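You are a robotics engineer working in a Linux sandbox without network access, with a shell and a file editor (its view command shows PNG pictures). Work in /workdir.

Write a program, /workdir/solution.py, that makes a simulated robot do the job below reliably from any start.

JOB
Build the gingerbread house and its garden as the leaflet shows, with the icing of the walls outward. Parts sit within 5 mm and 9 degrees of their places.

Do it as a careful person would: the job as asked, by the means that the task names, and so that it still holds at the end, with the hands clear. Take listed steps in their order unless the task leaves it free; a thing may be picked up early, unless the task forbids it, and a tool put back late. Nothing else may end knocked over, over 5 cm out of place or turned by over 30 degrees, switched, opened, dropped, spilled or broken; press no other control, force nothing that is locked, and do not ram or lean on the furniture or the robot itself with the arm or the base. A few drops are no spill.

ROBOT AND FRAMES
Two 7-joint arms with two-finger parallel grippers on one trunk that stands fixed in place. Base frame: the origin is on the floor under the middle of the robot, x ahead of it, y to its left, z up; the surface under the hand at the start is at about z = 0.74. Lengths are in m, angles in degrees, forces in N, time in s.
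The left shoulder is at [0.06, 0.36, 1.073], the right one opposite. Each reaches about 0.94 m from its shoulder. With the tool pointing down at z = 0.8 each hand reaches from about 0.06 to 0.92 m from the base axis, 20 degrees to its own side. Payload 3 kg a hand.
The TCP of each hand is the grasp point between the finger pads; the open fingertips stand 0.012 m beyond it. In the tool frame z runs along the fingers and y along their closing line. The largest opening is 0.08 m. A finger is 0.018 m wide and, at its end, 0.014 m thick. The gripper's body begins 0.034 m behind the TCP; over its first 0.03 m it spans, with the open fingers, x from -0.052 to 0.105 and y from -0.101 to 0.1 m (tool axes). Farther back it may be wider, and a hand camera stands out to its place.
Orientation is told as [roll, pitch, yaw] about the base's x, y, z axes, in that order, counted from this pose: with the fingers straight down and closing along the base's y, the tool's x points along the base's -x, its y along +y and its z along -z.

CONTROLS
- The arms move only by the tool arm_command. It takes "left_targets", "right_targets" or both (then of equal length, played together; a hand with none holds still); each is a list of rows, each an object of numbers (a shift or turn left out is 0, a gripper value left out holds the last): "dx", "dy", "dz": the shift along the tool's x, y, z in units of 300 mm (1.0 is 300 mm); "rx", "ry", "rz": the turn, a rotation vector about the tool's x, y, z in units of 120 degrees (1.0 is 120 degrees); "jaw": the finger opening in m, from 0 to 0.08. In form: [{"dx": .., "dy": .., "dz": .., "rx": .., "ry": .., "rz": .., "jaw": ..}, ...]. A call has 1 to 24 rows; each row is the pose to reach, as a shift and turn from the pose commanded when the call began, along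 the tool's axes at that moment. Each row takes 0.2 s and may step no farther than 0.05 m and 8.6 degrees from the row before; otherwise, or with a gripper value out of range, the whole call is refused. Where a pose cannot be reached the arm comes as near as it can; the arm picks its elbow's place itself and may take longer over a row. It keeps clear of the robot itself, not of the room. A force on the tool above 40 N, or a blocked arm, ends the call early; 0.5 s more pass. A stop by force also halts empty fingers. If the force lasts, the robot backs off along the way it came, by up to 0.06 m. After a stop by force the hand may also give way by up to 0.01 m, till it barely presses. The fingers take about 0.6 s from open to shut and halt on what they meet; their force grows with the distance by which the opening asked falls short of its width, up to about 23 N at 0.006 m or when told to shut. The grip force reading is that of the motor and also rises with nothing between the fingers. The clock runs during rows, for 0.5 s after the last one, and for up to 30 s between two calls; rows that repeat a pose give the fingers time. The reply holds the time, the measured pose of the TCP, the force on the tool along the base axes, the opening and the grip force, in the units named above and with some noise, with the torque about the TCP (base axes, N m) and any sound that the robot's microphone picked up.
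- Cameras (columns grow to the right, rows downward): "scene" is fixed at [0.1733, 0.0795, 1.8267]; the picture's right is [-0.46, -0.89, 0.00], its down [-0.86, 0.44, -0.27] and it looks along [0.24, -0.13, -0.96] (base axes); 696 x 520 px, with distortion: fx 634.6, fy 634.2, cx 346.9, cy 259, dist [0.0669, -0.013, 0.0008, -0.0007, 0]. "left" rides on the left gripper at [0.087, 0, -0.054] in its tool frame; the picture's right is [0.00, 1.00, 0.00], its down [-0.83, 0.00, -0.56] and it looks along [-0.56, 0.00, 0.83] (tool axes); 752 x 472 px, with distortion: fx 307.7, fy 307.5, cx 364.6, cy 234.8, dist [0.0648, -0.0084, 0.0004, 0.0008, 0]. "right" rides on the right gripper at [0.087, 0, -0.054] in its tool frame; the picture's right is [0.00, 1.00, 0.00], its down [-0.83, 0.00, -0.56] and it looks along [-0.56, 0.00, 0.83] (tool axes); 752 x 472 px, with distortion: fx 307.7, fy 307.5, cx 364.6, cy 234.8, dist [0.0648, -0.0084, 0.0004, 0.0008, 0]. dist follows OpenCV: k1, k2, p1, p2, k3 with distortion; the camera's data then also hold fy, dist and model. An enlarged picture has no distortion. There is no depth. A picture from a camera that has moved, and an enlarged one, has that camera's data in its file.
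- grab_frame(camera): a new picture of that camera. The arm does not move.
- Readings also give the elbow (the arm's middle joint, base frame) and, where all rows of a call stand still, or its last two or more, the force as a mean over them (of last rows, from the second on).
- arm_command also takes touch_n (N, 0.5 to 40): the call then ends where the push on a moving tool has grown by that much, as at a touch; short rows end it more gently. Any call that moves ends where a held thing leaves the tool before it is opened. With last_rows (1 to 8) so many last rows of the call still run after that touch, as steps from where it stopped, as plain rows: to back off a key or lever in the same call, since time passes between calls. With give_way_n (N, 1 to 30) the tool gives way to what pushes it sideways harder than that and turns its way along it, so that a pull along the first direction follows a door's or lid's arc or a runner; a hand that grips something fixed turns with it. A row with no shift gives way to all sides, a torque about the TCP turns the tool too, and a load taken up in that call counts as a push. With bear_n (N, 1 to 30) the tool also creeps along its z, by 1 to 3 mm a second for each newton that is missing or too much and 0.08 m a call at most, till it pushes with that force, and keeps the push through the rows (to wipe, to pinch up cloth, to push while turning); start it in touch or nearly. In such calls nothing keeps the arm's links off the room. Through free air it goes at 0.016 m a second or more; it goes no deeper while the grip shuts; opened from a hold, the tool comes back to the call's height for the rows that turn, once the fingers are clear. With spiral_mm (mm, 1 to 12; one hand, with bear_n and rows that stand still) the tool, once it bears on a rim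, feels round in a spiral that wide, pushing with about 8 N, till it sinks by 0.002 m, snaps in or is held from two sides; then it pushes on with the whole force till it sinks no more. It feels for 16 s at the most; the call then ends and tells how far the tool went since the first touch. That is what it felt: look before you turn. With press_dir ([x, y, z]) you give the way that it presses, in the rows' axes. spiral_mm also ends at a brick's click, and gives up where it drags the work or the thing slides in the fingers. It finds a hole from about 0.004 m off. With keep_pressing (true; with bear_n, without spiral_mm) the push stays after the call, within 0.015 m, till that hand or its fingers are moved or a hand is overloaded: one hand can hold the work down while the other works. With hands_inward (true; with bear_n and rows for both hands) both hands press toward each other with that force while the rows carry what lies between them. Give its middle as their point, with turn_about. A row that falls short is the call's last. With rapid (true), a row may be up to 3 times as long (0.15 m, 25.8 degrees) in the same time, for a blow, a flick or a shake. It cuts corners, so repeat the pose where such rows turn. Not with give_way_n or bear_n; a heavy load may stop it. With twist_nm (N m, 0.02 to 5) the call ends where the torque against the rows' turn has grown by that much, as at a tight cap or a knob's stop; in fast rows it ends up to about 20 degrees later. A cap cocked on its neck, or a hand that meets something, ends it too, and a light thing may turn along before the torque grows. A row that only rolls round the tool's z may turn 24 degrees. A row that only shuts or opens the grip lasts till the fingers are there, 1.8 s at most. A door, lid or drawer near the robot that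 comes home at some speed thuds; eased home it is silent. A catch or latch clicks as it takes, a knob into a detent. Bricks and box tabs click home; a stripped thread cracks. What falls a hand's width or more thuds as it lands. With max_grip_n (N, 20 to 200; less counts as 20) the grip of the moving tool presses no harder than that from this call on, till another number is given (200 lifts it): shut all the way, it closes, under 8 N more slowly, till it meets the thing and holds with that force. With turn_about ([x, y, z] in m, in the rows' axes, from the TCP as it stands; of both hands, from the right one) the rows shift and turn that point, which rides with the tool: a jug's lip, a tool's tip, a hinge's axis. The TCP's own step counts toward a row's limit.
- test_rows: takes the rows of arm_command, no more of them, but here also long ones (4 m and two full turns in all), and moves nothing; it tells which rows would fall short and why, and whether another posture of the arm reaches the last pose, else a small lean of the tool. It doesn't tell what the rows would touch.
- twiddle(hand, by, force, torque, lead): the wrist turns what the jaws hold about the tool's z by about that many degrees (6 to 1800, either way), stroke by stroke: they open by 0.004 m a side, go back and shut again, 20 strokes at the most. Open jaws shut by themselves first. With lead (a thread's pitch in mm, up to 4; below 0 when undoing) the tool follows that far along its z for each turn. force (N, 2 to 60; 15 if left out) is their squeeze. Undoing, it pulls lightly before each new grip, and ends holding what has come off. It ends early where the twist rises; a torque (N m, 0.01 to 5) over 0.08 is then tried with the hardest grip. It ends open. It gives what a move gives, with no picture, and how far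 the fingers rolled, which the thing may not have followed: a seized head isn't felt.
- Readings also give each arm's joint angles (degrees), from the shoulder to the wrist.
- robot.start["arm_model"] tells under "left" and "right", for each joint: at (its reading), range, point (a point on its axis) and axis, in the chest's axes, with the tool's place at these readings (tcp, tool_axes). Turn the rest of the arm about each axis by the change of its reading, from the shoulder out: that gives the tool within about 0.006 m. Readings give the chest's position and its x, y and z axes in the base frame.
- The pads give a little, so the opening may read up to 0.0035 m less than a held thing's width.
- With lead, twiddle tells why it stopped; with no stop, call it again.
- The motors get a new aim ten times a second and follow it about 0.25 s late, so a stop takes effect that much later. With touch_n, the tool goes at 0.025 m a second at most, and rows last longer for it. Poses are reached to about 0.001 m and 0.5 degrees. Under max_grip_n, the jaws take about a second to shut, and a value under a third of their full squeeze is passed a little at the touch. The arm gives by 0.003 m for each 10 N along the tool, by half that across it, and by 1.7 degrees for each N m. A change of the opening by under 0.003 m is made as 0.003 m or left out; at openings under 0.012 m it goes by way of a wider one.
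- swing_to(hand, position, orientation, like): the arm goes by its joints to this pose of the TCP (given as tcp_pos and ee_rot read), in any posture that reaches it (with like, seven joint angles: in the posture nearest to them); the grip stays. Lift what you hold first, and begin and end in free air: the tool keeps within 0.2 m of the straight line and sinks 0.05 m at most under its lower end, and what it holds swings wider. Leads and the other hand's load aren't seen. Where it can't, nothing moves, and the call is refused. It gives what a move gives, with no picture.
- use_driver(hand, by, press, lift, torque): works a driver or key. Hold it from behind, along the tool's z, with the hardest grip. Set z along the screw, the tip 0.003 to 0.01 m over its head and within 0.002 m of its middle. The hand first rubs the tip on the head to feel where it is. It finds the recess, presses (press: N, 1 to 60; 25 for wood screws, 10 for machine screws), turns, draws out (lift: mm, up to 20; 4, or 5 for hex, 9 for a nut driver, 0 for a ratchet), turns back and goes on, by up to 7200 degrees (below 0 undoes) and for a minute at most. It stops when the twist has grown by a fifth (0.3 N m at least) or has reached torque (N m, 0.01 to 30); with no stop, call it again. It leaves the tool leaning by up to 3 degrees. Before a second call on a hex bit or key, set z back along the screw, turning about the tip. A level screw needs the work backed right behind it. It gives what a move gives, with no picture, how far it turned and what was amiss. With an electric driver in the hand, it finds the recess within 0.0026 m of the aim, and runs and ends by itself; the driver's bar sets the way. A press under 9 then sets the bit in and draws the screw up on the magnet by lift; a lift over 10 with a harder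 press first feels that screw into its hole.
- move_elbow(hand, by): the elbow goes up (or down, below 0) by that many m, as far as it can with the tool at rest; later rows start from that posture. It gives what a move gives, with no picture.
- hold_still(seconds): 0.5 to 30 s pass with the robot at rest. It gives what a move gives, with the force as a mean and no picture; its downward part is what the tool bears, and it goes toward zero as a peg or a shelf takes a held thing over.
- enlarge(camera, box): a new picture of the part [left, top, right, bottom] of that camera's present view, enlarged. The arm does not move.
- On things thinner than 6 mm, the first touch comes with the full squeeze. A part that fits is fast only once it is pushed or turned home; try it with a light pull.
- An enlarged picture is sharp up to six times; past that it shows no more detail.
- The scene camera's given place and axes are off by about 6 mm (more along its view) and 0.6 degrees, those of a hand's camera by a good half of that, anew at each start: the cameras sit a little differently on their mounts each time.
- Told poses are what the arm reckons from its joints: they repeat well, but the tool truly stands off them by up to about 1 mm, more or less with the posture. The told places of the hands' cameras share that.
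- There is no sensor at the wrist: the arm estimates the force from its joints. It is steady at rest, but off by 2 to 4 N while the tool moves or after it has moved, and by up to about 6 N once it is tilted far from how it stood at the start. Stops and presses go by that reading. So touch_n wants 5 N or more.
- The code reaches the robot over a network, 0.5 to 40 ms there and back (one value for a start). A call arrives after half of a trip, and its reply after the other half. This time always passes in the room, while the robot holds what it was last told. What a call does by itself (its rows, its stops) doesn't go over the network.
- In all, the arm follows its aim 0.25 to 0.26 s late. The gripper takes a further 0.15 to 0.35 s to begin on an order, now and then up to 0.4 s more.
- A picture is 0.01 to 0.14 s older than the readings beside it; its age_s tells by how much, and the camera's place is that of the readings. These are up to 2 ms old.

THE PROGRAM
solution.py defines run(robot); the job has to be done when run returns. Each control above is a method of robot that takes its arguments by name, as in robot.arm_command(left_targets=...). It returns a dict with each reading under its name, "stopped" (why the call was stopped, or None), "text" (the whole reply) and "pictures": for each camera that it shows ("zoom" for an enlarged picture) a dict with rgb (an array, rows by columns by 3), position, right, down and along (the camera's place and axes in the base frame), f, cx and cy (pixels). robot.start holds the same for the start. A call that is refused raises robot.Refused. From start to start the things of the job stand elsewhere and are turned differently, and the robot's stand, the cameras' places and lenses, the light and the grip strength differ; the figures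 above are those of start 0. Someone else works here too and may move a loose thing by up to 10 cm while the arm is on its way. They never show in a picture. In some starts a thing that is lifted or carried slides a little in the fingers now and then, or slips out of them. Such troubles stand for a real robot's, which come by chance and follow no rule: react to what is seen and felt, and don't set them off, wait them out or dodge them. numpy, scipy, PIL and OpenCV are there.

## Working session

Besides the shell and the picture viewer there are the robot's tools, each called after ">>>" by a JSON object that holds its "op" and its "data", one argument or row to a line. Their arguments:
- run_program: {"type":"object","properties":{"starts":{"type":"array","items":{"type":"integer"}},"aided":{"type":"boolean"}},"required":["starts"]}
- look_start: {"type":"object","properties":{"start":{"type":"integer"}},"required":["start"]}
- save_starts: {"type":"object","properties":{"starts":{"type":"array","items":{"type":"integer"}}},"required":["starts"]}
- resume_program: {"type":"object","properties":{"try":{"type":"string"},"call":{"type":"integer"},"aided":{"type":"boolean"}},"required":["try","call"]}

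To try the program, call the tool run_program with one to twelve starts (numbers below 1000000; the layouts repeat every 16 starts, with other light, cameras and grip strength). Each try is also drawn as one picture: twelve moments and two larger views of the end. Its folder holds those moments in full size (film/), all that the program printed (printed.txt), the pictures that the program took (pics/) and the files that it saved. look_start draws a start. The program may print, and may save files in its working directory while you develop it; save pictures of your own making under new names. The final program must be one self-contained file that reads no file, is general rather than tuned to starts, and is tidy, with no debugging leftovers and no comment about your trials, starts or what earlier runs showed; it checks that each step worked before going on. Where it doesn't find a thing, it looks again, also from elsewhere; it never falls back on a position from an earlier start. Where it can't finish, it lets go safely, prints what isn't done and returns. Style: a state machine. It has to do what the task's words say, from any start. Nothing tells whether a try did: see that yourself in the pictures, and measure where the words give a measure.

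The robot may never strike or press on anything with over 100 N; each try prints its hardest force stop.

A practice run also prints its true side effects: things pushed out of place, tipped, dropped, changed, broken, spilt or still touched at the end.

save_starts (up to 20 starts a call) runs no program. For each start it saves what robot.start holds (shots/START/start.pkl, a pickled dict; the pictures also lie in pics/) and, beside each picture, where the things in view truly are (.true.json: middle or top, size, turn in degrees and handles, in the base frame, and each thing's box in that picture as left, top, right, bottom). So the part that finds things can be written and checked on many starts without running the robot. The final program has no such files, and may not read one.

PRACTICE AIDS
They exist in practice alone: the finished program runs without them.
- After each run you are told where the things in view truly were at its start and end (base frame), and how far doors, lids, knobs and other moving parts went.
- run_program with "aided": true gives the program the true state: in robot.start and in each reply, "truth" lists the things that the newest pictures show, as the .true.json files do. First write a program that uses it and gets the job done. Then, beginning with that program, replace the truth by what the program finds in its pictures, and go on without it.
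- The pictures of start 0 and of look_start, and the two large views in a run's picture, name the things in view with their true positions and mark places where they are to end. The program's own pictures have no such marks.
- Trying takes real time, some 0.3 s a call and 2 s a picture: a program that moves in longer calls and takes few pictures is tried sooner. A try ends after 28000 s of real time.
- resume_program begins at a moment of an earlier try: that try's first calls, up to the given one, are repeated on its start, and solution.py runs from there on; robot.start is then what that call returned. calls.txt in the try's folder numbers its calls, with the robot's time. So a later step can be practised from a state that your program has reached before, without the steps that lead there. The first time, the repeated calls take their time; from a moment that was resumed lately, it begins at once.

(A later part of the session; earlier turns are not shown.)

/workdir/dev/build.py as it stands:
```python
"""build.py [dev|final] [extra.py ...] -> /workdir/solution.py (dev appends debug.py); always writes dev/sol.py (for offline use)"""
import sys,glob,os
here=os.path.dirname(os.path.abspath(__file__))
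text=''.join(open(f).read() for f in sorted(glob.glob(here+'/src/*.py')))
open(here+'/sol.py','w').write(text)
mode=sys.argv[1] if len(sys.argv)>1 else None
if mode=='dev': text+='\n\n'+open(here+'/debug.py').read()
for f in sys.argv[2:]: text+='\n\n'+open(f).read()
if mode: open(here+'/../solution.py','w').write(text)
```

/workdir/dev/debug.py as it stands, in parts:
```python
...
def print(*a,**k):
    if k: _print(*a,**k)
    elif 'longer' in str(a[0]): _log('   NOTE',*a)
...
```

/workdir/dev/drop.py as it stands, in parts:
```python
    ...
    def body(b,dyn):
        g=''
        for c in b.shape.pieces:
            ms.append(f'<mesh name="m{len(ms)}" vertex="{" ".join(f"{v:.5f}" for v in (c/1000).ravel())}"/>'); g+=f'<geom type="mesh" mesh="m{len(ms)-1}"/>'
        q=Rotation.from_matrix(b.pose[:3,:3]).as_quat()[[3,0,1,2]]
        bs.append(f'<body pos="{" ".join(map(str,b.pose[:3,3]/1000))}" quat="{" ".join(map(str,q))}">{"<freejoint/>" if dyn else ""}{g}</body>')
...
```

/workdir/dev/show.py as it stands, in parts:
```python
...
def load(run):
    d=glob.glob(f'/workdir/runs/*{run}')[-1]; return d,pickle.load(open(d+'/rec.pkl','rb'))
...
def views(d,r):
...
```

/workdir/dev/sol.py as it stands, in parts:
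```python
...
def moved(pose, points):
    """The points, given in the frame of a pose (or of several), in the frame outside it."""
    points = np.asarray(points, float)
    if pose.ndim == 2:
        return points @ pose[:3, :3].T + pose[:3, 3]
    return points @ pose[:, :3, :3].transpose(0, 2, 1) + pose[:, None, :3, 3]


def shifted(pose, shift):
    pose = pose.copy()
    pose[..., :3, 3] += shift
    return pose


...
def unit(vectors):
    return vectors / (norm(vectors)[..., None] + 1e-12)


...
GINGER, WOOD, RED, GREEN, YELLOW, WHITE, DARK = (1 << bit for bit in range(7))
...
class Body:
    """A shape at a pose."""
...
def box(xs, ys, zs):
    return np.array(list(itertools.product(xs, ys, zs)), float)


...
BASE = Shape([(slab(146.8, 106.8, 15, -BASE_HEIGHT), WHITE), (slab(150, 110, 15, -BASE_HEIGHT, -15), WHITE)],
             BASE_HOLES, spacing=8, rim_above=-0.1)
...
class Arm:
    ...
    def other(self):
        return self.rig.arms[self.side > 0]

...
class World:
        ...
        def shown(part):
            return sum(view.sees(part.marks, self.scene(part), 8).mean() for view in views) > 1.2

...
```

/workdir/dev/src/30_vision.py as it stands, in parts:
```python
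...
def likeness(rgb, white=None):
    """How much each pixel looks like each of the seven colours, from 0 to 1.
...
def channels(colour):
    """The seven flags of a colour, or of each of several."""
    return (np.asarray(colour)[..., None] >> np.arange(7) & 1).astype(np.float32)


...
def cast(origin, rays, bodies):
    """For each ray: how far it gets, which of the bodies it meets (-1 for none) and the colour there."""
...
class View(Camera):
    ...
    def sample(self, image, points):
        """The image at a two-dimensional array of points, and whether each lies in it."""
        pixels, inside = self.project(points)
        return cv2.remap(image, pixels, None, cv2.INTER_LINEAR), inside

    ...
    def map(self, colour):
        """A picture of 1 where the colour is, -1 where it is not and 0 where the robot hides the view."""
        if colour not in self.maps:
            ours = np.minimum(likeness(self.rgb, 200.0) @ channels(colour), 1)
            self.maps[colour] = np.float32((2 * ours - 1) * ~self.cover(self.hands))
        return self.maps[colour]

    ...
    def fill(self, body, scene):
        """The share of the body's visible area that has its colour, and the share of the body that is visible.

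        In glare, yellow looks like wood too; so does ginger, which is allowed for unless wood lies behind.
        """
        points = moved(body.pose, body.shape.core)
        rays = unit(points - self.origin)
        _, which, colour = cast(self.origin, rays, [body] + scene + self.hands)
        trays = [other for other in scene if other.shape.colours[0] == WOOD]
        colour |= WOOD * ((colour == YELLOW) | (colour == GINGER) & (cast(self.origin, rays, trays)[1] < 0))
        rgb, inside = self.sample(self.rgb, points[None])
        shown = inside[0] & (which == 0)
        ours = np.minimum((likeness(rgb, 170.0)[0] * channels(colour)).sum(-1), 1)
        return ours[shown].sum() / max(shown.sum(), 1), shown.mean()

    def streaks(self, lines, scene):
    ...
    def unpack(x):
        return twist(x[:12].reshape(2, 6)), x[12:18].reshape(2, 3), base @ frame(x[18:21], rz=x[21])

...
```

View /workdir/pics/a.png

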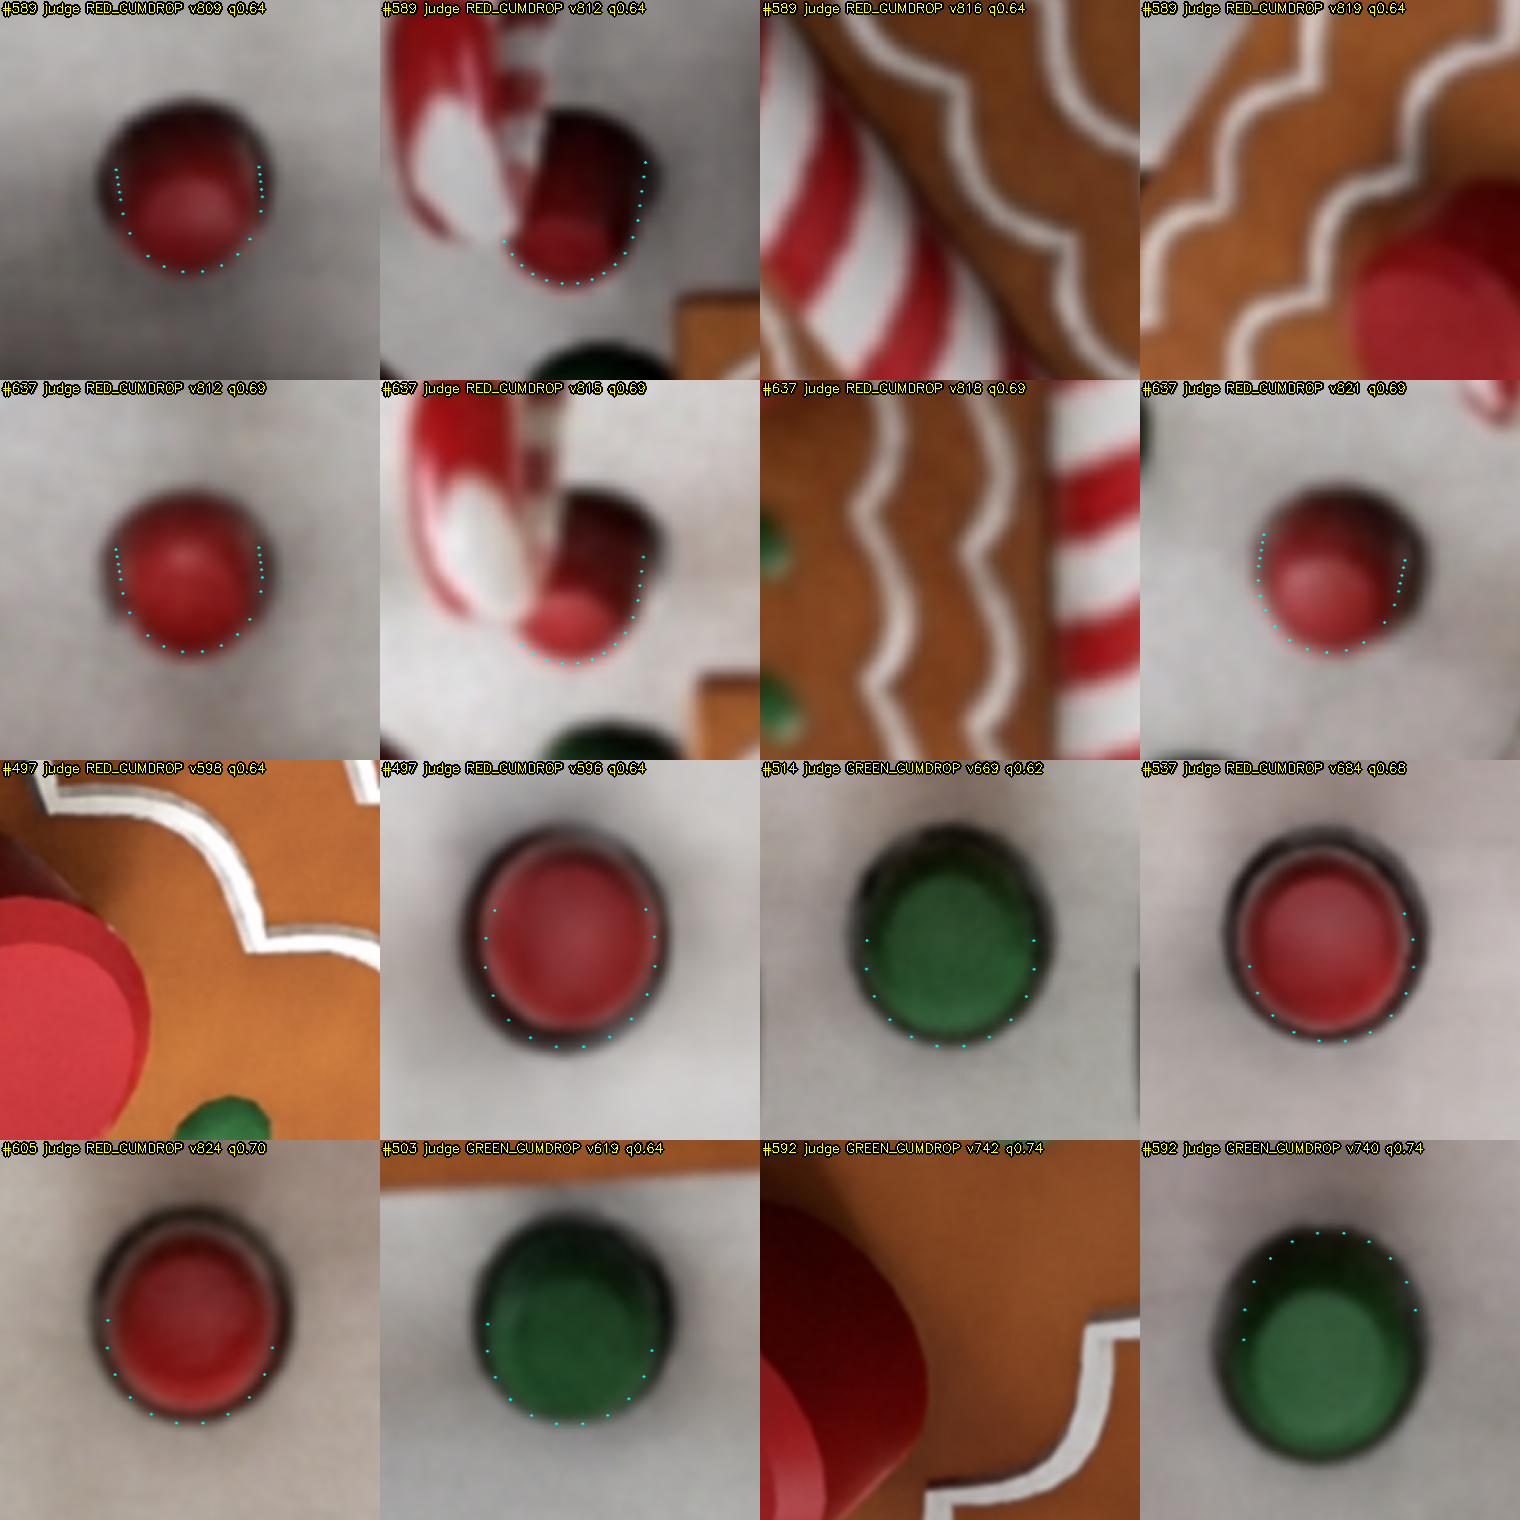

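```bash
cd /workdir/dev && grep -h -A16 -E "^def cast\(" src/*.py | head -24; grep -h -A6 -E "^def (likeness|channels|box)\(" src/*.py | grep -v '^$' | head -26
python - <<'E'
p='src/30_vision.py'; s=open(p).read()
a='''        return ours[shown].sum() / max(shown.sum(), 1), shown.mean()
'''
assert s.count(a)==1
s=s.replace(a,a+'''
    def spill(self, body, scene):
        """The area round a small body that has its colour, though the white base should show there."""
        steps, bodies = np.arange(-20, 21), [body] + scene + self.hands
        points = moved(shifted(self.pose, body.centre - self.origin), box(steps, steps, (0,)))
        _, which, colour = cast(self.origin, unit(points - self.origin), bodies)
        covered = np.uint8((colour != WHITE) | ~np.isin(which, [k for k, other in enumerate(bodies) if other.shape is BASE]))
        bare = cv2.dilate(covered.reshape(len(steps), -1), np.ones((5, 5), np.uint8)).ravel() == 0
        rgb, inside = self.sample(self.rgb, points[None])
        return ((likeness(rgb, 170.0)[0] * channels(np.array(body.shape.colours[0]))).sum(-1) > 0.6)[bare & inside[0]].sum()
''')
open(p,'w').write(s)
E
python build.py; cat > t111.py <<'E'
from show import *
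import time, multiprocessing as mp
def one(d):
    R=pickle.load(open(d+'/rec.pkl','rb'))['rec']; out=[]; skip=-1
    for k,r in enumerate(R):
        if 'GUMDROP' in r['name'] and ((r['who']=='judge' and k!=skip) or (d.endswith('172') and k in(728,729))):
            if r['who']=='judge': skip=k+1
            V=views(d,r); sc=unpack(r['scene']); b=Body(getattr(sol,r['name']),r['pose']); t=time.time()
            out.append((d[-3:],k,r['state'],r['name'][:3],round(r['q'],2),[int(v.spill(b,sc)) for v in V],round(time.time()-t,2)))
    return out
if __name__=='__main__':
    with mp.Pool(2) as p: A=sum(p.map(one,sorted(glob.glob('/workdir/runs/07[25]*'))),[])
    print(len(A),np.mean([a[6] for a in A]))
    for a in sorted(A,key=lambda a:-max(a[5]))[:22]: print(*a[:6])
    print([a for a in A if a[0]=='172' and a[1] in(565,674,678,728,729,743)])
E
time OMP_NUM_THREADS=1 timeout 200 python t111.py
```

```text
def cast(origin, rays, bodies):
    """For each ray: how far it gets, which of the bodies it meets (-1 for none) and the colour there."""
    reach, which, colour = np.full(len(rays), np.inf), np.full(len(rays), -1), np.zeros(len(rays), int)
    for index, body in enumerate(bodies):
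        near = np.flatnonzero(norm(np.cross(rays, body.centre - origin)) < body.shape.radius)
        if not near.size:
            continue
        start, ways = moved(inverse(body.pose), origin), rays[near] @ body.pose[:3, :3]
        for planes, paint in zip(body.shape.planes, body.shape.colours):
            enter, leave = crossing(planes, start, ways)
            hit = (enter < leave) & (enter > 10) & (enter < reach[near])
            reach[near[hit]], which[near[hit]], colour[near[hit]] = enter[hit], index, paint
    return reach, which, colour


def crossing(planes, starts, ways):
    """Where lines enter and leave a convex piece."""
def box(xs, ys, zs):
    return np.array(list(itertools.product(xs, ys, zs)), float)
def turned(profile, sides=20):
    """The corners of a solid of revolution about z, from (radius, height) pairs."""
    turns = np.arange(sides) * 2 * np.pi / sides
--
def likeness(rgb, white=None):
    """How much each pixel looks like each of the seven colours, from 0 to 1.
    Unless it is told how bright white is, white is judged against the rest of its row.
    """
    hue, sat, val = np.moveaxis(cv2.cvtColor(rgb / np.float32(255), cv2.COLOR_RGB2HSV), -1, 0)
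    dull = 0.33 if white else np.clip(0.75 * sat.max(-1, keepdims=True), 0.33, 0.45)
--
def channels(colour):
    """The seven flags of a colour, or of each of several."""
    return (np.asarray(colour)[..., None] >> np.arange(7) & 1).astype(np.float32)
def in_glare(body, colour, behind):
    """The colours, with that of wood added to ginger on a body that faces the light, unless wood lies behind."""
190 0.027947368421052634
172 565 verify GRE 0.79 [0, 119]
172 674 inspect GRE 0.41 [27, 54, 0, 93]
172 678 inspect GRE 0.25 [42, 64]
172 728 drag GRE 0.76 [0, 60, 34]
172 743 inspect GRE 0.74 [26, 51, 0, 25]
172 729 study GRE 0.64 [46, 0]
175 613 verify GRE 0.56 [0, 7, 4]
172 525 verify RED 0.78 [6]
175 609 verify GRE 0.55 [0, 6]
175 550 verify RED 0.71 [4, 0]
164 644 inspect RED 0.85 [2, 0, 0, 0]
169 497 verify RED 0.64 [0, 1]
158 536 verify RED 0.75 [0]
158 549 verify GRE 0.78 [0]
158 569 verify GRE 0.91 [0]
158 595 verify RED 0.95 [0]
158 647 inspect RED 0.84 [0, 0, 0, 0]
158 649 inspect GRE 0.92 [0, 0, 0, 0]
158 651 inspect GRE 0.74 [0, 0, 0, 0]
158 653 inspect RED 0.82 [0, 0, 0, 0]
158 737 inspect RED 0.84 [0, 0, 0, 0]
158 739 inspect GRE 0.85 [0, 0, 0, 0]
[('172', 565, 'verify', 'GRE', np.float64(0.79), [0, 119], 0.01), ('172', 674, 'inspect', 'GRE', np.float64(0.41), [27, 54, 0, 93], 0.05), ('172', 678, 'inspect', 'GRE', np.float64(0.25), [42, 64], 0.03), ('172', 728, 'drag', 'GRE', np.float64(0.76), [0, 60, 34], 0.03), ('172', 729, 'study', 'GRE', np.float64(0.64), [46, 0], 0.02), ('172', 743, 'inspect', 'GRE', np.float64(0.74), [26, 51, 0, 25], 0.04)]
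real	0m10.898s
user	0m17.772s
sys	0m0.744s
```

```bash
cd /workdir; wc -l dev/src/*.py; grep -n "def spill" -A28 dev/src/30_vision.py; cat dev/src/65_world.py
```

```text
    92 dev/src/10_geometry.py
   197 dev/src/20_shapes.py
   344 dev/src/30_vision.py
   115 dev/src/35_search.py
   260 dev/src/40_parts.py
   228 dev/src/50_arm.py
   371 dev/src/60_plan.py
   565 dev/src/65_world.py
   520 dev/src/70_job.py
  2692 total
199:    def spill(self, body, scene):
200-        """The area round a small body that has its colour, though the white base should show there."""
201-        steps, bodies = np.arange(-20, 21), [body] + scene + self.hands
202-        points = moved(shifted(self.pose, body.centre - self.origin), box(steps, steps, (0,)))
203-        _, which, colour = cast(self.origin, unit(points - self.origin), bodies)
204-        covered = np.uint8((colour != WHITE) | ~np.isin(which, [k for k, other in enumerate(bodies) if other.shape is BASE]))
205-        bare = cv2.dilate(covered.reshape(len(steps), -1), np.ones((5, 5), np.uint8)).ravel() == 0
206-        rgb, inside = self.sample(self.rgb, points[None])
207-        return ((likeness(rgb, 170.0)[0] * channels(np.array(body.shape.colours[0]))).sum(-1) > 0.6)[bare & inside[0]].sum()
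208-
209-    def streaks(self, lines, scene):
210-        """For each row of points: how much it runs along something white and thin that stands out a little."""
211-        pixels = self.focus[0] / norm(lines.mean((0, 1)) - self.origin)
212-        disc = cv2.getStructuringElement(cv2.MORPH_ELLIPSE, (int(7 * pixels) | 1,) * 2)
213-        grey = np.log(self.rgb.mean(-1) + 20)
214-        fine = cv2.morphologyEx(grey, cv2.MORPH_CLOSE, disc) - cv2.morphologyEx(grey, cv2.MORPH_OPEN, disc)
215-        strength = np.sqrt(np.clip(self.sample(cv2.blur(fine, (int(2 * pixels) | 1,) * 2), lines)[0], 0, 0.2))
216-        shown = self.sees(lines.reshape(-1, 3), scene).reshape(strength.shape)
217-        return (strength * shown * (2 + self.sample(self.map(WHITE), lines)[0])).mean(1)
218-
219-    def icing(self, wall, scene):
220-        """Evidence that the -y face of a wall is the iced one; below zero where it is seen to be plain."""
221-        points = moved(wall.pose, WALL_FACE)
222-        squarely = ramp(angle(self.origin - wall.centre, -wall.pose[:3, 1]), 78, 60)
223-        blue = self.sample(self.rgb, points[None])[0][0, self.sees(points, scene), 2]
224-        return squarely * (blue.size and ((blue > 1.8 * np.median(blue) + 6).sum() - 0.025 * blue.size))
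225-
226-
227-Fit = namedtuple("Fit", "pose quality last support covariance")


# ---------------------------------------------------------------------------------------- world

class World:
    """What is believed about the things on the table, and the looks that keep the belief true."""

    TABLE = ((150, 950), (-750, 750))
    OVERLOOKS = ((480, 240, 1120), (400, 300, 1200), (560, 200, 1180))
    GAUGE_VIEWS = ((0, 0), (45, 39), (-45, 44), (-135, 34), (-90, 4), (-90, 35), (90, 30))
    STANDING = (1.5, 1.5, 0.5, 1.5, 1.0, 1.5)

    def __init__(self, rig):
        self.rig, self.arms = rig, rig.arms
        self.base, self.rack, self.board = self.slabs = [Body(BASE), Body(RACK), Body(BOARD)]
        self.parts, self.leaflets, self.table = [], [], 740.0

    def scene(self, *without):
        return [body for body in self.slabs + self.parts if body.pose is not None and body not in without]

    def unbuilt(self):
        return [part for part in self.parts if part.step is None]

    def waiting(self):
        """The parts that are in sight, not held and not yet built in."""
        return [part for part in self.unbuilt() if part.pose is not None and all(part is not arm.load for arm in self.arms)]

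    def floor(self, points):
        return ground(points, self.slabs, self.table)

    def relief(self, *without, extra=(), way=UP):
        beside = [] if self.rack.pose is None else [Body(NEIGHBOURS, self.rack.pose)]
        return Relief([*self.scene(*without), *self.leaflets, *beside, *extra], self.table, way)

    def planner(self, arm):
        return Planner(arm, self.relief(arm.load))

    def nearest_arms(self, point):
        return self.arms if point[1] > self.base.centre[1] else self.arms[::-1]

    def shift(self, slab, pose):
        """Believes the slab to be at the pose, with all that stands in it."""
        for part in self.scene(*self.slabs):
            if part.slab is slab:
                part.pose = pose @ inverse(slab.pose) @ part.pose
        slab.pose = pose

    def park(self, arm):
        """Takes the arm out of the way, up and to its own side; the other one first if that is the only way."""
        for insist, mover in ((False, arm), (False, arm.other), (True, arm), (True, arm.other), (True, arm)):
            rest = frame((350, 540 * mover.side, 1120), rz=20 * mover.side) @ DOWN
            if (norm(offset(mover.tool, rest)) < 20 or self.planner(mover).go(rest, insist)) and mover is arm:
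                return
        raise Setback(f"no free way for the {arm.name} arm")

    def bring(self, arm, tool, joints):
        """Travels with an arm, after taking the other one away if it stands in the way."""
        planner = self.planner(arm)
        if planner.slack(joints[None], True).any() or not planner.way(arm.joints, joints):
            self.park(arm.other)
        if not planner.visit([(tool, joints)]):
            self.park(arm.other)
            if not planner.go(tool):
                raise Setback(f"no free way for the {arm.name} arm")

    def overlook(self):
        """Views from high above, and the rough poses of the base, the rack and the board in them."""
        views, known = [], self.base.pose is not None
        yaws = heading(self.base.pose[:3, 0]) + np.arange(-45, 46, 3) if known else range(0, 360, 3)
        for x, y, z in self.OVERLOOKS:
            for arm in self.arms:
                self.planner(arm).go(frame((x, y * arm.side, z), ry=20) @ DOWN)
            views += [arm.look() for arm in self.arms]
            base = match_template(views, WHITE, self.table + BASE_HEIGHT, slab_template(BASE), self.TABLE, 4, yaws)
            trays = match_template(views, WOOD | GINGER, self.table + TRAY_HEIGHT, slab_template(RACK), self.TABLE, 4,
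                                   range(-180, 0, 3), 2)
            found = base + sorted(trays, key=lambda peak: -peak[1][1, 3])
            if min(score for score, _ in found) > (0.15 if known else 0.3):
                return views, [fit(Body(slab.shape, pose), views, [], SLIDING, (12, 6, 4)).pose
                               for slab, (_, pose) in zip(self.slabs, found)]
        raise Setback("the base, the rack and the board were not all found")

    def recheck(self):
        """Looks whether the base, the rack or the board has been moved, and follows it.  Returns whether one has."""
        moves = [(slab, pose) for slab, pose in zip(self.slabs, self.overlook()[1])
                 if norm(offset(slab.pose, pose) / (6, 6, 20, 9, 9, 2.5)) > 1]
        for slab, pose in moves:
            self.shift(slab, pose)
        for slab, _ in moves:
            self.sweep(slab.centre, self.waiting())
        return bool(moves)

    def gauge(self, arm):
        """Views of the empty base from several sides, each with the base's fit in it."""
        shots, planner = [], self.planner(arm)
        for yaw, slant in self.GAUGE_VIEWS:
            tool = planner.aimed(self.base.pose[:3, 3], 270, yaw * arm.side, slant)
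            if len(shots) < 5 and planner.go(tool):
                view = arm.look()
                found = fit(self.base, [view], [], (10, 10, 8, 0.7, 0.7, 3), (12, 6, 3))
                found = fit(Body(BASE, found.pose), [view], [], FREE, (2, 1.5))
                if found.quality > 0.4:
                    shots.append((view, found))
        if len(shots) < 3:
            raise Setback(f"the {arm.name} camera did not see the base well")
        return shots

    def survey(self):
        """Finds the slabs, calibrates the cameras on the base and then finds the leaflets and the parts."""
        self.parts = []
        views, (self.base.pose, self.rack.pose, self.board.pose) = self.overlook()
        views = dict(zip(views, itertools.cycle(self.arms)))
        back = moved(self.base.pose, BASE.corners)[:, 0].max()
        self.leaflets = [Body(LEAFLET, frame((back + 20, y, self.table), rz=-90)) for y in (-460, 0, 460)]
        shots = []
        for arm in self.arms[::-1]:
            self.park(arm.other)
            shots += [(arm, view, found) for view, found in self.gauge(arm)]
        mounts, shifts, self.base.pose = calibrate([(self.arms.index(arm), view.pose, found) for arm, view, found in shots],
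                                                   self.base.pose)
        self.table = self.base.pose[2, 3] - BASE_HEIGHT
        self.rack.pose[2, 3] = self.board.pose[2, 3] = self.table + TRAY_HEIGHT
        views.update({view: arm for arm, view, _ in shots})
        for arm, mount, shift in zip(self.arms, mounts, shifts):
            whites = [view.tint(moved(found.pose, BASE.core * (1, 1, 0))) for by, view, found in shots if by is arm]
            gain = 1 / np.median(whites, 0)
            arm.mount, arm.shift, arm.gain = arm.mount @ mount, arm.shift + shift, arm.gain * gain
            for view in (view for view, by in views.items() if by is arm):
                view.pose, view.rgb, view.maps = shifted(view.pose @ mount, shift), view.rgb * np.float32(gain), {}
        peaks = match_template(list(views), WHITE, self.table, leaflet_template, ((back - 40, 1000), (-700, 900)), 4,
                               range(-130, -50, 2), 2)
        self.leaflets = [Body(LEAFLET, pose) for score, pose in peaks if score > 0.55] or self.leaflets
        for slab, kit in ((self.rack, RACK_PARTS), (self.board, BOARD_PARTS)):
            self.parts += [Part(kind, None if home is None else slab, None if home is None else slab.pose @ home)
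                           for kind, home in kit]
        self.sweep(self.rack.centre, self.parts[:len(RACK_PARTS)])
        self.sweep(self.board.centre, self.parts[len(RACK_PARTS):])

    def sweep(self, place, parts):
        """Looks over a place from three sides, and finds the slab that is nearest to it and the parts anew."""
        slab = min(self.slabs, key=lambda slab: norm(slab.centre - place))
        middle = np.r_[place[:2], slab.pose[2, 3]] + (-20, 25 * (slab is self.board), 0)
        points = middle + box((-120, 0, 120), (-150, 0, 150), (25,))
        views = self.views_of(points, self.scene(), 3, (320,), (5, 30), None)
        self.follow(slab, views, 0 if slab is not self.base else 1)
        self.locate(parts, views, middle)

    def locate(self, parts, views, middle, reach=260):
        """Checks the parts against the views, and searches round the middle for those that are not where they were."""
        def shown(part):
            return sum(view.sees(part.marks, self.scene(part), 8).mean() for view in views) > 1.2

        missed = {}
        for part in parts:
            if part.pose is not None and shown(part):
                found = self.fit_part(part, views)
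                if found.quality > (0.25 if part.slab else 0.5):
                    part.pose = found.pose
                else:
                    missed[part], part.pose, part.slab = Part(part.kind, part.slab, part.pose), None, None
        for part in parts * 2:
            if part.pose is None:
                self.find(part, views, middle, reach)
        for part in parts:
            if part.pose is not None:
                self.face(part, views)
            elif part in missed and not shown(missed[part]):
                part.pose, part.slab = missed[part].pose, missed[part].slab

    def pry(self, part):
        """Looks closely at the spot where there was a trace of a lost part."""
        spot, radius = part.trace, part.shape.radius
        points = spot + box((-radius, 0, radius), (-radius, 0, radius), (8,))
        views = self.views_of(points, self.scene(), 3, (230, 290), (12, 30, 48), radius + 60)
        self.locate([part], views, spot, radius + 30)

    def vacancies(self, kind):
        """The empty places that are meant for parts of a kind, each as its slab and the pose of a part in it."""
        taken = [part.pose[:3, 3] for part in self.scene(*self.slabs) if part.kind is kind]
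        kits = (self.rack, RACK_PARTS), (self.board, BOARD_PARTS), (self.base, [step[:2] for step in STEPS])
        places = [(slab, slab.pose @ home) for slab, kit in kits for owner, home in kit
                  if owner is kind and home is not None]
        return [(slab, pose) for slab, pose in places if all(norm(place - pose[:3, 3]) > 10 for place in taken)]

    def find(self, part, views, middle, reach):
        """Looks for a lost part in the empty places that are meant for it, and then all round the middle."""
        for slab, pose in self.vacancies(part.kind):
            found = self.fit_part(Part(part.kind, slab, pose), views)
            if found.quality > 0.55:
                part.pose, part.slab = found.pose, slab
                return
        if (found := self.discover(part, views, middle, reach)) and found.quality > 0.55:
            part.pose = found.pose
            part.slab = self.holder(part)

    def discover(self, part, views, middle, reach):
        """The best fit of a loose part anywhere round the middle, or None.  A roof panel may lie on its red knob."""
        top = 130 if norm((middle - self.base.centre)[:2]) < 130 else 90
        area = np.r_[middle[:2] - reach, self.table + 3], np.r_[middle[:2] + reach, self.table + top]
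        colours, fits, part.trace = list(dict.fromkeys(part.shape.colours)), [], None
        for choice in [colours] + [[GINGER]] * (part.kind is ROOF_PANEL):
            if not any(found.quality > 0.7 for found in fits):
                search = Search(part.kind, choice, views, self.scene(part), self.floor)
                seeds = search.seeds(area, 6)
                part.trace = seeds[0] if seeds else part.trace
                fits += search.fits(seeds)[:1]
        best = max(fits, key=lambda found: found.quality, default=None)
        return best and self.fit_loose(part, views, best.pose)

    def holder(self, part):
        """The slab in which the part stands, or None."""
        if part.kind.depth > 10 and part.pose[2, 2] > 0.97:
            for slab in self.slabs:
                foot = moved(inverse(slab.pose), part.foot)
                if foot[2] < -7 and (np.abs(foot[:2]) < slab.shape.corners[:, :2].max(0) - 8).all():
                    return slab
        return None

    def face(self, part, views):
        """Believes an iced plate to be turned over if the views show its icing on the other side."""
        if part.shape in AS_WALL:
            sides = part.pose @ AS_WALL[part.shape] @ WALL.spins
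            front, back = (sum(view.icing(Body(WALL, side), self.scene(part)) for view in views) for side in sides)
            if back > front + 15:
                part.pose = sides[1] @ inverse(AS_WALL[part.shape])
< truncated lines 266-368 >
... part is moved, and where it is laid down in between if one grip will not do."""

    def __init__(self, world):
        self.world = world

    def goal(self, step):
        base = self.world.base
        return Target(base.pose @ shifted(step.goal, (step.aside, 0, 0)), base, step.kind.depth, step.kind.drops, step)

    def planners(self, part, relief):
        return [Planner(arm, relief) for arm in self.world.nearest_arms(part.centre)]

    @staticmethod
    def cheapest(planners, kind, pickings, target, bound=np.inf):
        """The best plan of the nearer arm, unless the other has a much better one; or None."""
        plan = planners[0].plan(kind, pickings, target, bound)
        if not plan or plan.cost > 5:
            return planners[1].plan(kind, pickings, target, plan.cost - 1.5 if plan else bound) or plan
        return plan

    def direct(self, part, target):
        """The plan for bringing the part to the target with one grip, or None."""
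        relief = self.world.relief(part)
        return self.cheapest(self.planners(part, relief), part.kind, relief.pickings(part, part.kind.holds), target)

    def ways(self, part):
        """The ways by which a hand may come down to a part: straight and, near the house, leaning away from it."""
        outward = (part.centre - moved(self.world.base.pose, HOUSE))[:2]
        return [UP] + [UP + 0.8 * frame(rz=heading(outward) + yaw)[:3, 0] for yaw in (0, 40, -40) if norm(outward) < 120]

    def pickings(self, part):
        """The part's own holds by which it can be taken; and then a choice of all holds, by all ways."""
        yield self.world.relief(part).pickings(part, part.kind.holds)
        grips, sorts = part.kind.holds + chance_holds(part.kind.shape), {}
        found = [picking for way in self.ways(part) for picking in self.world.relief(part, way=way).pickings(part, grips)]
        for hold, stances in sorted(found, key=lambda picking: picking[0].cost + picking[1][0].cost):
            sorts.setdefault(tuple(np.round(hold.tool[:3] * (2, 2, 2, 0.04)).ravel()), (hold, stances))
        yield list(sorts.values())[:60]

    def route(self, part, target, shun):
        """The plan for the part's next move toward the target or, with a part to shun, only out of the way; or None."""
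        planners = self.planners(part, self.world.relief(part))
        for pickings in filter(None, self.pickings(part)):
            plan = None if shun else self.cheapest(planners, part.kind, pickings, target)
            if not plan or plan.cost > 9:
                if part.kind.depth > 10 and not (shun or part.slab):
                    plan = self.relay(planners, part, pickings, target, plan.cost if plan else np.inf) or plan
                if part.detours < 7 and (part.pegged or not (plan and plan.relay)):
                    plan = self.detour(planners, part, pickings, target, shun, plan.cost + 1 if plan else np.inf) or plan
            if plan:
                return plan
        return None

    def shelves(self, part, rest, shun):
        """Targets at which the part could be set on the board, the roomiest first; shun is a part to keep away from."""
        board, others = self.world.board, [other for other in self.world.waiting() if other is not part]
        spots = moved(board.pose, box(range(-90, 91, 15), range(-120, 121, 15), (0,)))
        room = np.full(len(spots), 100.0)
        for other in others:
            tall = other is shun or other.marks[:, 2].max() > board.pose[2, 3] + 35
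            room = np.minimum(room, norm(spots[:, None, :2] - other.marks[:, :2]).min(1) - 40 * tall)
        room -= norm(spots - board.centre) / 5
        relief, rest = self.world.relief(part), shifted(rest, -moved(rest, part.shape.centre) * (1, 1, 0))
        yaws, used = range(0, 360, 360 if len(part.kind.spins) > 2 and rest[2, 2] > 0.99 else 45), []
        for spot in spots[np.argsort(-room)]:
            if len(used) < 4 and all(norm(spot - other) >= 55 for other in used):
                poses = np.array([frame(spot, rz=heading(board.pose[:3, 0]) + yaw) @ rest for yaw in yaws])
                points = moved(poses, part.shape.skin)
                fits = ((np.abs(moved(inverse(board.pose), points)[..., :2]) < (112, 147)).all((1, 2))
                        & (relief.clearance(points + 9 * UP) >= 8))
                used += [spot] * bool(fits.any())
                yield from map(Target, poses[fits])

    def refuge(self, arm, width, origin, tried):
        """Where the held part can be put down again: in the hole that it came from, on the board, or where it lay."""
        part, planner = arm.load, self.world.planner(arm)
        shelves = (self.shelves(part, rest, None) for rest in part.layings())
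        for stage in itertools.chain([origin] if origin.slab and not tried else [], *shelves, [origin]):
            if planner.best_stance(planner.relief.placings(part.kind, inverse(arm.held), width, stage)):
                return stage
        raise Setback("there is no place to put the part down")

    def detour(self, planners, part, pickings, target, shun, bound):
        """The plan for setting the part down so that it is easy to bring to the target from there; or None.

        It is set on the board or, if it is pegged and due, stood in its own hole at another turn.
        Where no stage leads on at once, it may still be worth bringing the part out into the open.
        """
        kind, relief, best = part.kind, planners[0].relief, None
        usable = [hold for hold in kind.holds if relief.placings(kind, hold.tool, hold.width, target)]
        dead_end = 30 if shun or not part.slab else np.inf
        for rank, rest in enumerate(part.layings() if usable or shun else ()):
            steady = rank < len(kind.layings or kind.rests)
            if (best and bound < 30) or (not steady and (best or bound < dead_end)):
                break
            stages = list(self.shelves(part, rest, shun))
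            if part.pegged and not (shun or part.slab or rank):
                stages += [Target(target.pose @ frame(rz=yaw), target.slab, target.depth, target.drops)
                           for yaw in range(45, 360 // len(kind.spins), 45)]
            for stage in stages:
                plan = self.cheapest(planners, kind, pickings, stage, bound)
                if not plan or (best and bound < 30 and best.cost < plan.cost + 0.5 and not stage.slab
                                and norm(best.target.pose[:3, 3] - stage.pose[:3, 3]) > 50):
                    continue
                onward = relief.pickings(Part(kind, stage.slab, stage.pose), usable * steady)
                onward = self.cheapest(planners, kind, onward, target, bound - plan.cost)
                total = plan.cost + (onward.cost if onward else dead_end + 4 * rank)
                if total < bound:
                    bound, best = total, plan
        return best

    def relay(self, planners, part, pickings, target, bound):
        """The plans of two hands: one lifts a fallen part and offers it upright, the other takes it on.  Or None."""
        world, best = self.world, None
        for giver, taker in (planners, planners[::-1]):
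            slab = world.rack if taker.arm.side > 0 else world.board
            for (hold, stances), yaw in itertools.product(pickings, range(0, 360, 30)):
                pose = frame((*slab.centre[:2], world.table + 230), rz=yaw)
                tool = pose @ hold.tool
                if tool[1, 2] * taker.arm.side < 0.8 or tool[2, 0] > 0 or hold.cost + stances[0].cost >= bound:
                    continue
                pick, posture = giver.best_stance(stances), giver.posture(tool)
                if pick and posture:
                    cost = 3 + hold.cost + pick.cost + posture[0] / 2
                    beside = Relief(hand_bodies(tool, hold.width), world.table)
                    takings = beside.pickings(Part(part.kind, slab, pose), part.kind.holds, WIDE_GAPS)
                    if onward := taker.plan(part.kind, takings, target, bound - cost):
                        bound = cost + onward.cost
                        best = Plan(bound, giver.arm, hold, pick, target, Relay(tool, posture[1], onward))
        return best

    def within_reach(self, part, *without, extra=(), bound=11):
        """Whether the part could be gripped by one of its own holds, with some things taken away and others added."""
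        relief = self.world.relief(part, *without, extra=extra)
        planners = self.planners(part, relief)
        return any(planner.best_stance(stances, bound - hold.cost)
                   for hold, stances in relief.pickings(part, part.kind.holds) for planner in planners)

    def obstacle(self, part):
        """The loose or pegged part that has to be moved before this one can be gripped or else dragged; or None."""
        near = sorted((other for other in self.world.waiting()
                       if other is not part and other.detours < 2 and other.slab is not self.world.rack),
                      key=lambda other: norm(other.centre - part.centre) + 100 * (other.kind is CANDY_CANE))[:5]
        for frees, counts in ((self.within_reach, (1, 2, 3)), (self.drag, (0, 1))):
            for group in itertools.chain(*(itertools.combinations(near, count) for count in counts)):
                if frees(part, *group) and (not group or any(map(self.within_reach, group))):
                    return next(filter(self.within_reach, group), None)
        return None

    def slides(self, part, *without):
        """The straight paths along the ground after which a part would be easier to grip, each after what it gains.

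        The part may turn and sway a little to get past things, and may go down a step.
        A path has to gain at its last two stations, since a pushed part lags behind.
        """
        world, relief, marks = self.world, self.world.relief(part, *without), part.marks
        fixed = world.relief(part, *without, *(other for other in world.waiting() if not other.slab))
        middle, fallen = marks.mean(0), part.tipped(1)
        skin, grips = moved(part.pose, part.shape.skin) - middle, part.kind.holds[::1 + len(part.kind.holds) // 90]
        front = min(middle[0], *(moved(slab.pose, slab.shape.corners)[:, 0].min() - 30 for slab in world.slabs))
        yaws = [heading(slab.pose[:3, 0]) + yaw for slab in world.slabs for yaw in range(0, 360, 90)
                if norm(slab.centre - middle) < 220]

        def overlap(poses):
            points = moved(poses, skin)
            return (fixed.height(points) > points[..., 2] + 2.5).sum(-1)

        def trouble(pose, lying):
            pickings = relief.pickings(Part(part.kind, None, lying), grips)
            return (min([14] + [hold.cost + stances[0].cost for hold, stances in pickings])
                    + 15 * relief.crowding(moved(pose, marks - middle), world.floor(pose[:3, 3])))

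        at_first, sunk = trouble(frame(middle), part.pose), overlap(frame(middle))
        for yaw in [*range(0, 360, 20), *yaws]:
            path, pose, before = np.outer(range(8, 150, 8), frame(rz=yaw)[:3, 0]), frame(middle), np.inf
            sways = sorted(itertools.product((0, 2, -2, 4, -4), (0, 5, -5)), key=lambda sway: norm(sway))
            for count, shift in enumerate(path, 1):
                poses = np.array([shifted(pose, path[0] + side / 8 * np.cross(UP, path[0])) @ frame(rz=turn)
                                  for side, turn in sways])
                fits = np.flatnonzero(overlap(poses) <= sunk)
                if not fits.size or middle[0] + shift[0] < front or norm(poses[fits[0], :3, 3] - middle - shift) > 14:
                    break
                pose = poses[fits[0]]
                if count == 1 or count % 2 == 0:
                    floor = world.floor(pose[:3, 3])
                    after = trouble(pose, raised(pose, floor - middle[2]) @ fallen) + 3 * (floor < world.floor(middle) - 5)
                    gain, before = at_first - max(before, after) - count / 12, after
                    if gain > 0:
                        yield gain, path[:count]

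    def drag(self, part, *without):
        """How the shut fingers can slide a part free, by a push on its side or else pressed on its top; or None."""
        world, best, bound = self.world, None, np.inf
        slides = [] if part.slab else sorted(self.slides(part, *without), key=lambda slide: -slide[0])
        reliefs = [(world.relief(part, *without, way=way), world.relief(*without, way=way)) for way in self.ways(part)]
        planners = self.planners(part, reliefs[0][0])

        @cache
        def starts(*push):
            tools, costs = contacts(part, np.array(push))
            found = []
            for relief, with_part in reliefs:
                room = relief.hand_clearance(shifted(tools, 5 * np.array(push)), 0)
                index = np.argsort(costs + tightness(room))[:min(150, (room >= 0.9).sum())]
                if index.size and (index := index[with_part.hand_clearance(tools[index], 0) >= 0.9][:60]).size:
                    found.append((relief, tools[index], costs[index] + norm(relief.way - UP) - 3 * push[2], room[index]))
            return found

        for gain, path in slides:
            for push in (unit(path[0]), -UP) if 1 - gain < bound else ():
                for relief, tools, costs, room in starts(*push):
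                    if (costs + tightness(room)).min() - gain >= bound:
                        continue
                    rooms = [relief.hand_clearance(shifted(tools, 5 * push + shift), 0) for shift in path]
                    totals = costs + tightness(np.min([room, *rooms], 0)) - gain
                    stances = [Stance(totals[k], tools[k], relief.way) for k in np.argsort(totals)]
                    for planner in planners:
                        if stance := planner.best_stance(stances, bound - 0.5):
                            best, bound = Drag(planner.arm, stance, push, path[-1]), stance.cost
        return best

    def hindrance(self, step, needed):
        """A loose part to move before the step, as it lies on the base or would be hard to grip afterwards; or None."""
        world, built = self.world, Body(step.kind.shape, self.goal(step).pose)
        loose = [part for part in world.waiting() if not part.slab]
        for part in loose:
            if part is needed or part.detours > 1:
                continue
            if ground(part.centre, [world.base], 0.0):
                return part
            if (part.kind is step.kind or part.detours or norm(part.centre - built.centre) > 220
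                    or self.within_reach(part, *loose, extra=[built], bound=7)):
                continue
            if self.within_reach(part, *loose, bound=7) or (
                    not self.within_reach(part, *loose, extra=[built])
                    and (self.within_reach(part, *loose) or not self.within_reach(part, *world.waiting()))):
                return part
        return None
```

```bash
cd /workdir; cat dev/t110.py; echo ------; cat dev/t111.py
```

```text
from show import *
import time, multiprocessing as mp
def cocked(body,views,scene):
    middle=frame(body.centre); fits=[]
    for yaw in range(0,360,60):
        pose=raised(middle@frame(rz=yaw)@frame(ry=30)@frame(rz=-yaw)@inverse(middle)@body.pose,2)
        fits.append(fit(Body(body.shape,pose),views,scene,(2.5,2.5,1.5,10,10,1),(5,3,1.5)))
    return max(fits,key=lambda f:f.quality*f.support)
def one(d):
    R=pickle.load(open(d+'/rec.pkl','rb'))['rec']; out=[]; skip=-1
    for k,r in enumerate(R):
        if 'GUMDROP' in r['name'] and ((r['who']=='judge' and k!=skip) or (d.endswith('172') and k in(728,729))):
            if r['who']=='judge': skip=k+1
            V=views(d,r); sc=unpack(r['scene']); b=Body(getattr(sol,r['name']),r['start'])
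            if angle(b.pose[:3,2],UP)>5: continue
            own=fit(b,V,sc,(0.7,0.7,1,0.8,0.8,1.2),(2.5,1.5)); t=time.time(); c=cocked(b,V,sc)
            out.append((d[-3:],k,r['state'],len(V),round(own.quality,2),round(own.support),round(c.quality,2),round(c.support),round(float(angle(c.pose[:3,2],UP))),round(time.time()-t,2),float(min([v.fill(Body(b.shape,own.pose),sc)[1] for v in V]))))
    return out
if __name__=='__main__':
    with mp.Pool(8) as p: A=sum(p.map(one,sorted(glob.glob('/workdir/runs/07[25]*'))),[])
    pickle.dump(A,open('t110.pkl','wb')); print(len(A),'mean time',np.mean([a[9] for a in A]))
    for a in sorted(A,key=lambda a:-(a[6]*a[7]-2)/(a[4]*a[5]+2))[:22]: print(*a[:10])
    print('low support verify',sorted(a[5] for a in A if a[2]=='verify'))
------
from show import *
import time, multiprocessing as mp
def one(d):
    R=pickle.load(open(d+'/rec.pkl','rb'))['rec']; out=[]; skip=-1
    for k,r in enumerate(R):
        if 'GUMDROP' in r['name'] and ((r['who']=='judge' and k!=skip) or (d.endswith('172') and k in(728,729))):
            if r['who']=='judge': skip=k+1
            V=views(d,r); sc=unpack(r['scene']); b=Body(getattr(sol,r['name']),r['pose']); t=time.time()
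            out.append((d[-3:],k,r['state'],r['name'][:3],round(r['q'],2),[int(v.spill(b,sc)) for v in V],round(time.time()-t,2)))
    return out
if __name__=='__main__':
    with mp.Pool(2) as p: A=sum(p.map(one,sorted(glob.glob('/workdir/runs/07[25]*'))),[])
    print(len(A),np.mean([a[6] for a in A]))
    for a in sorted(A,key=lambda a:-max(a[5]))[:22]: print(*a[:6])
    print([a for a in A if a[0]=='172' and a[1] in(565,674,678,728,729,743)])
```

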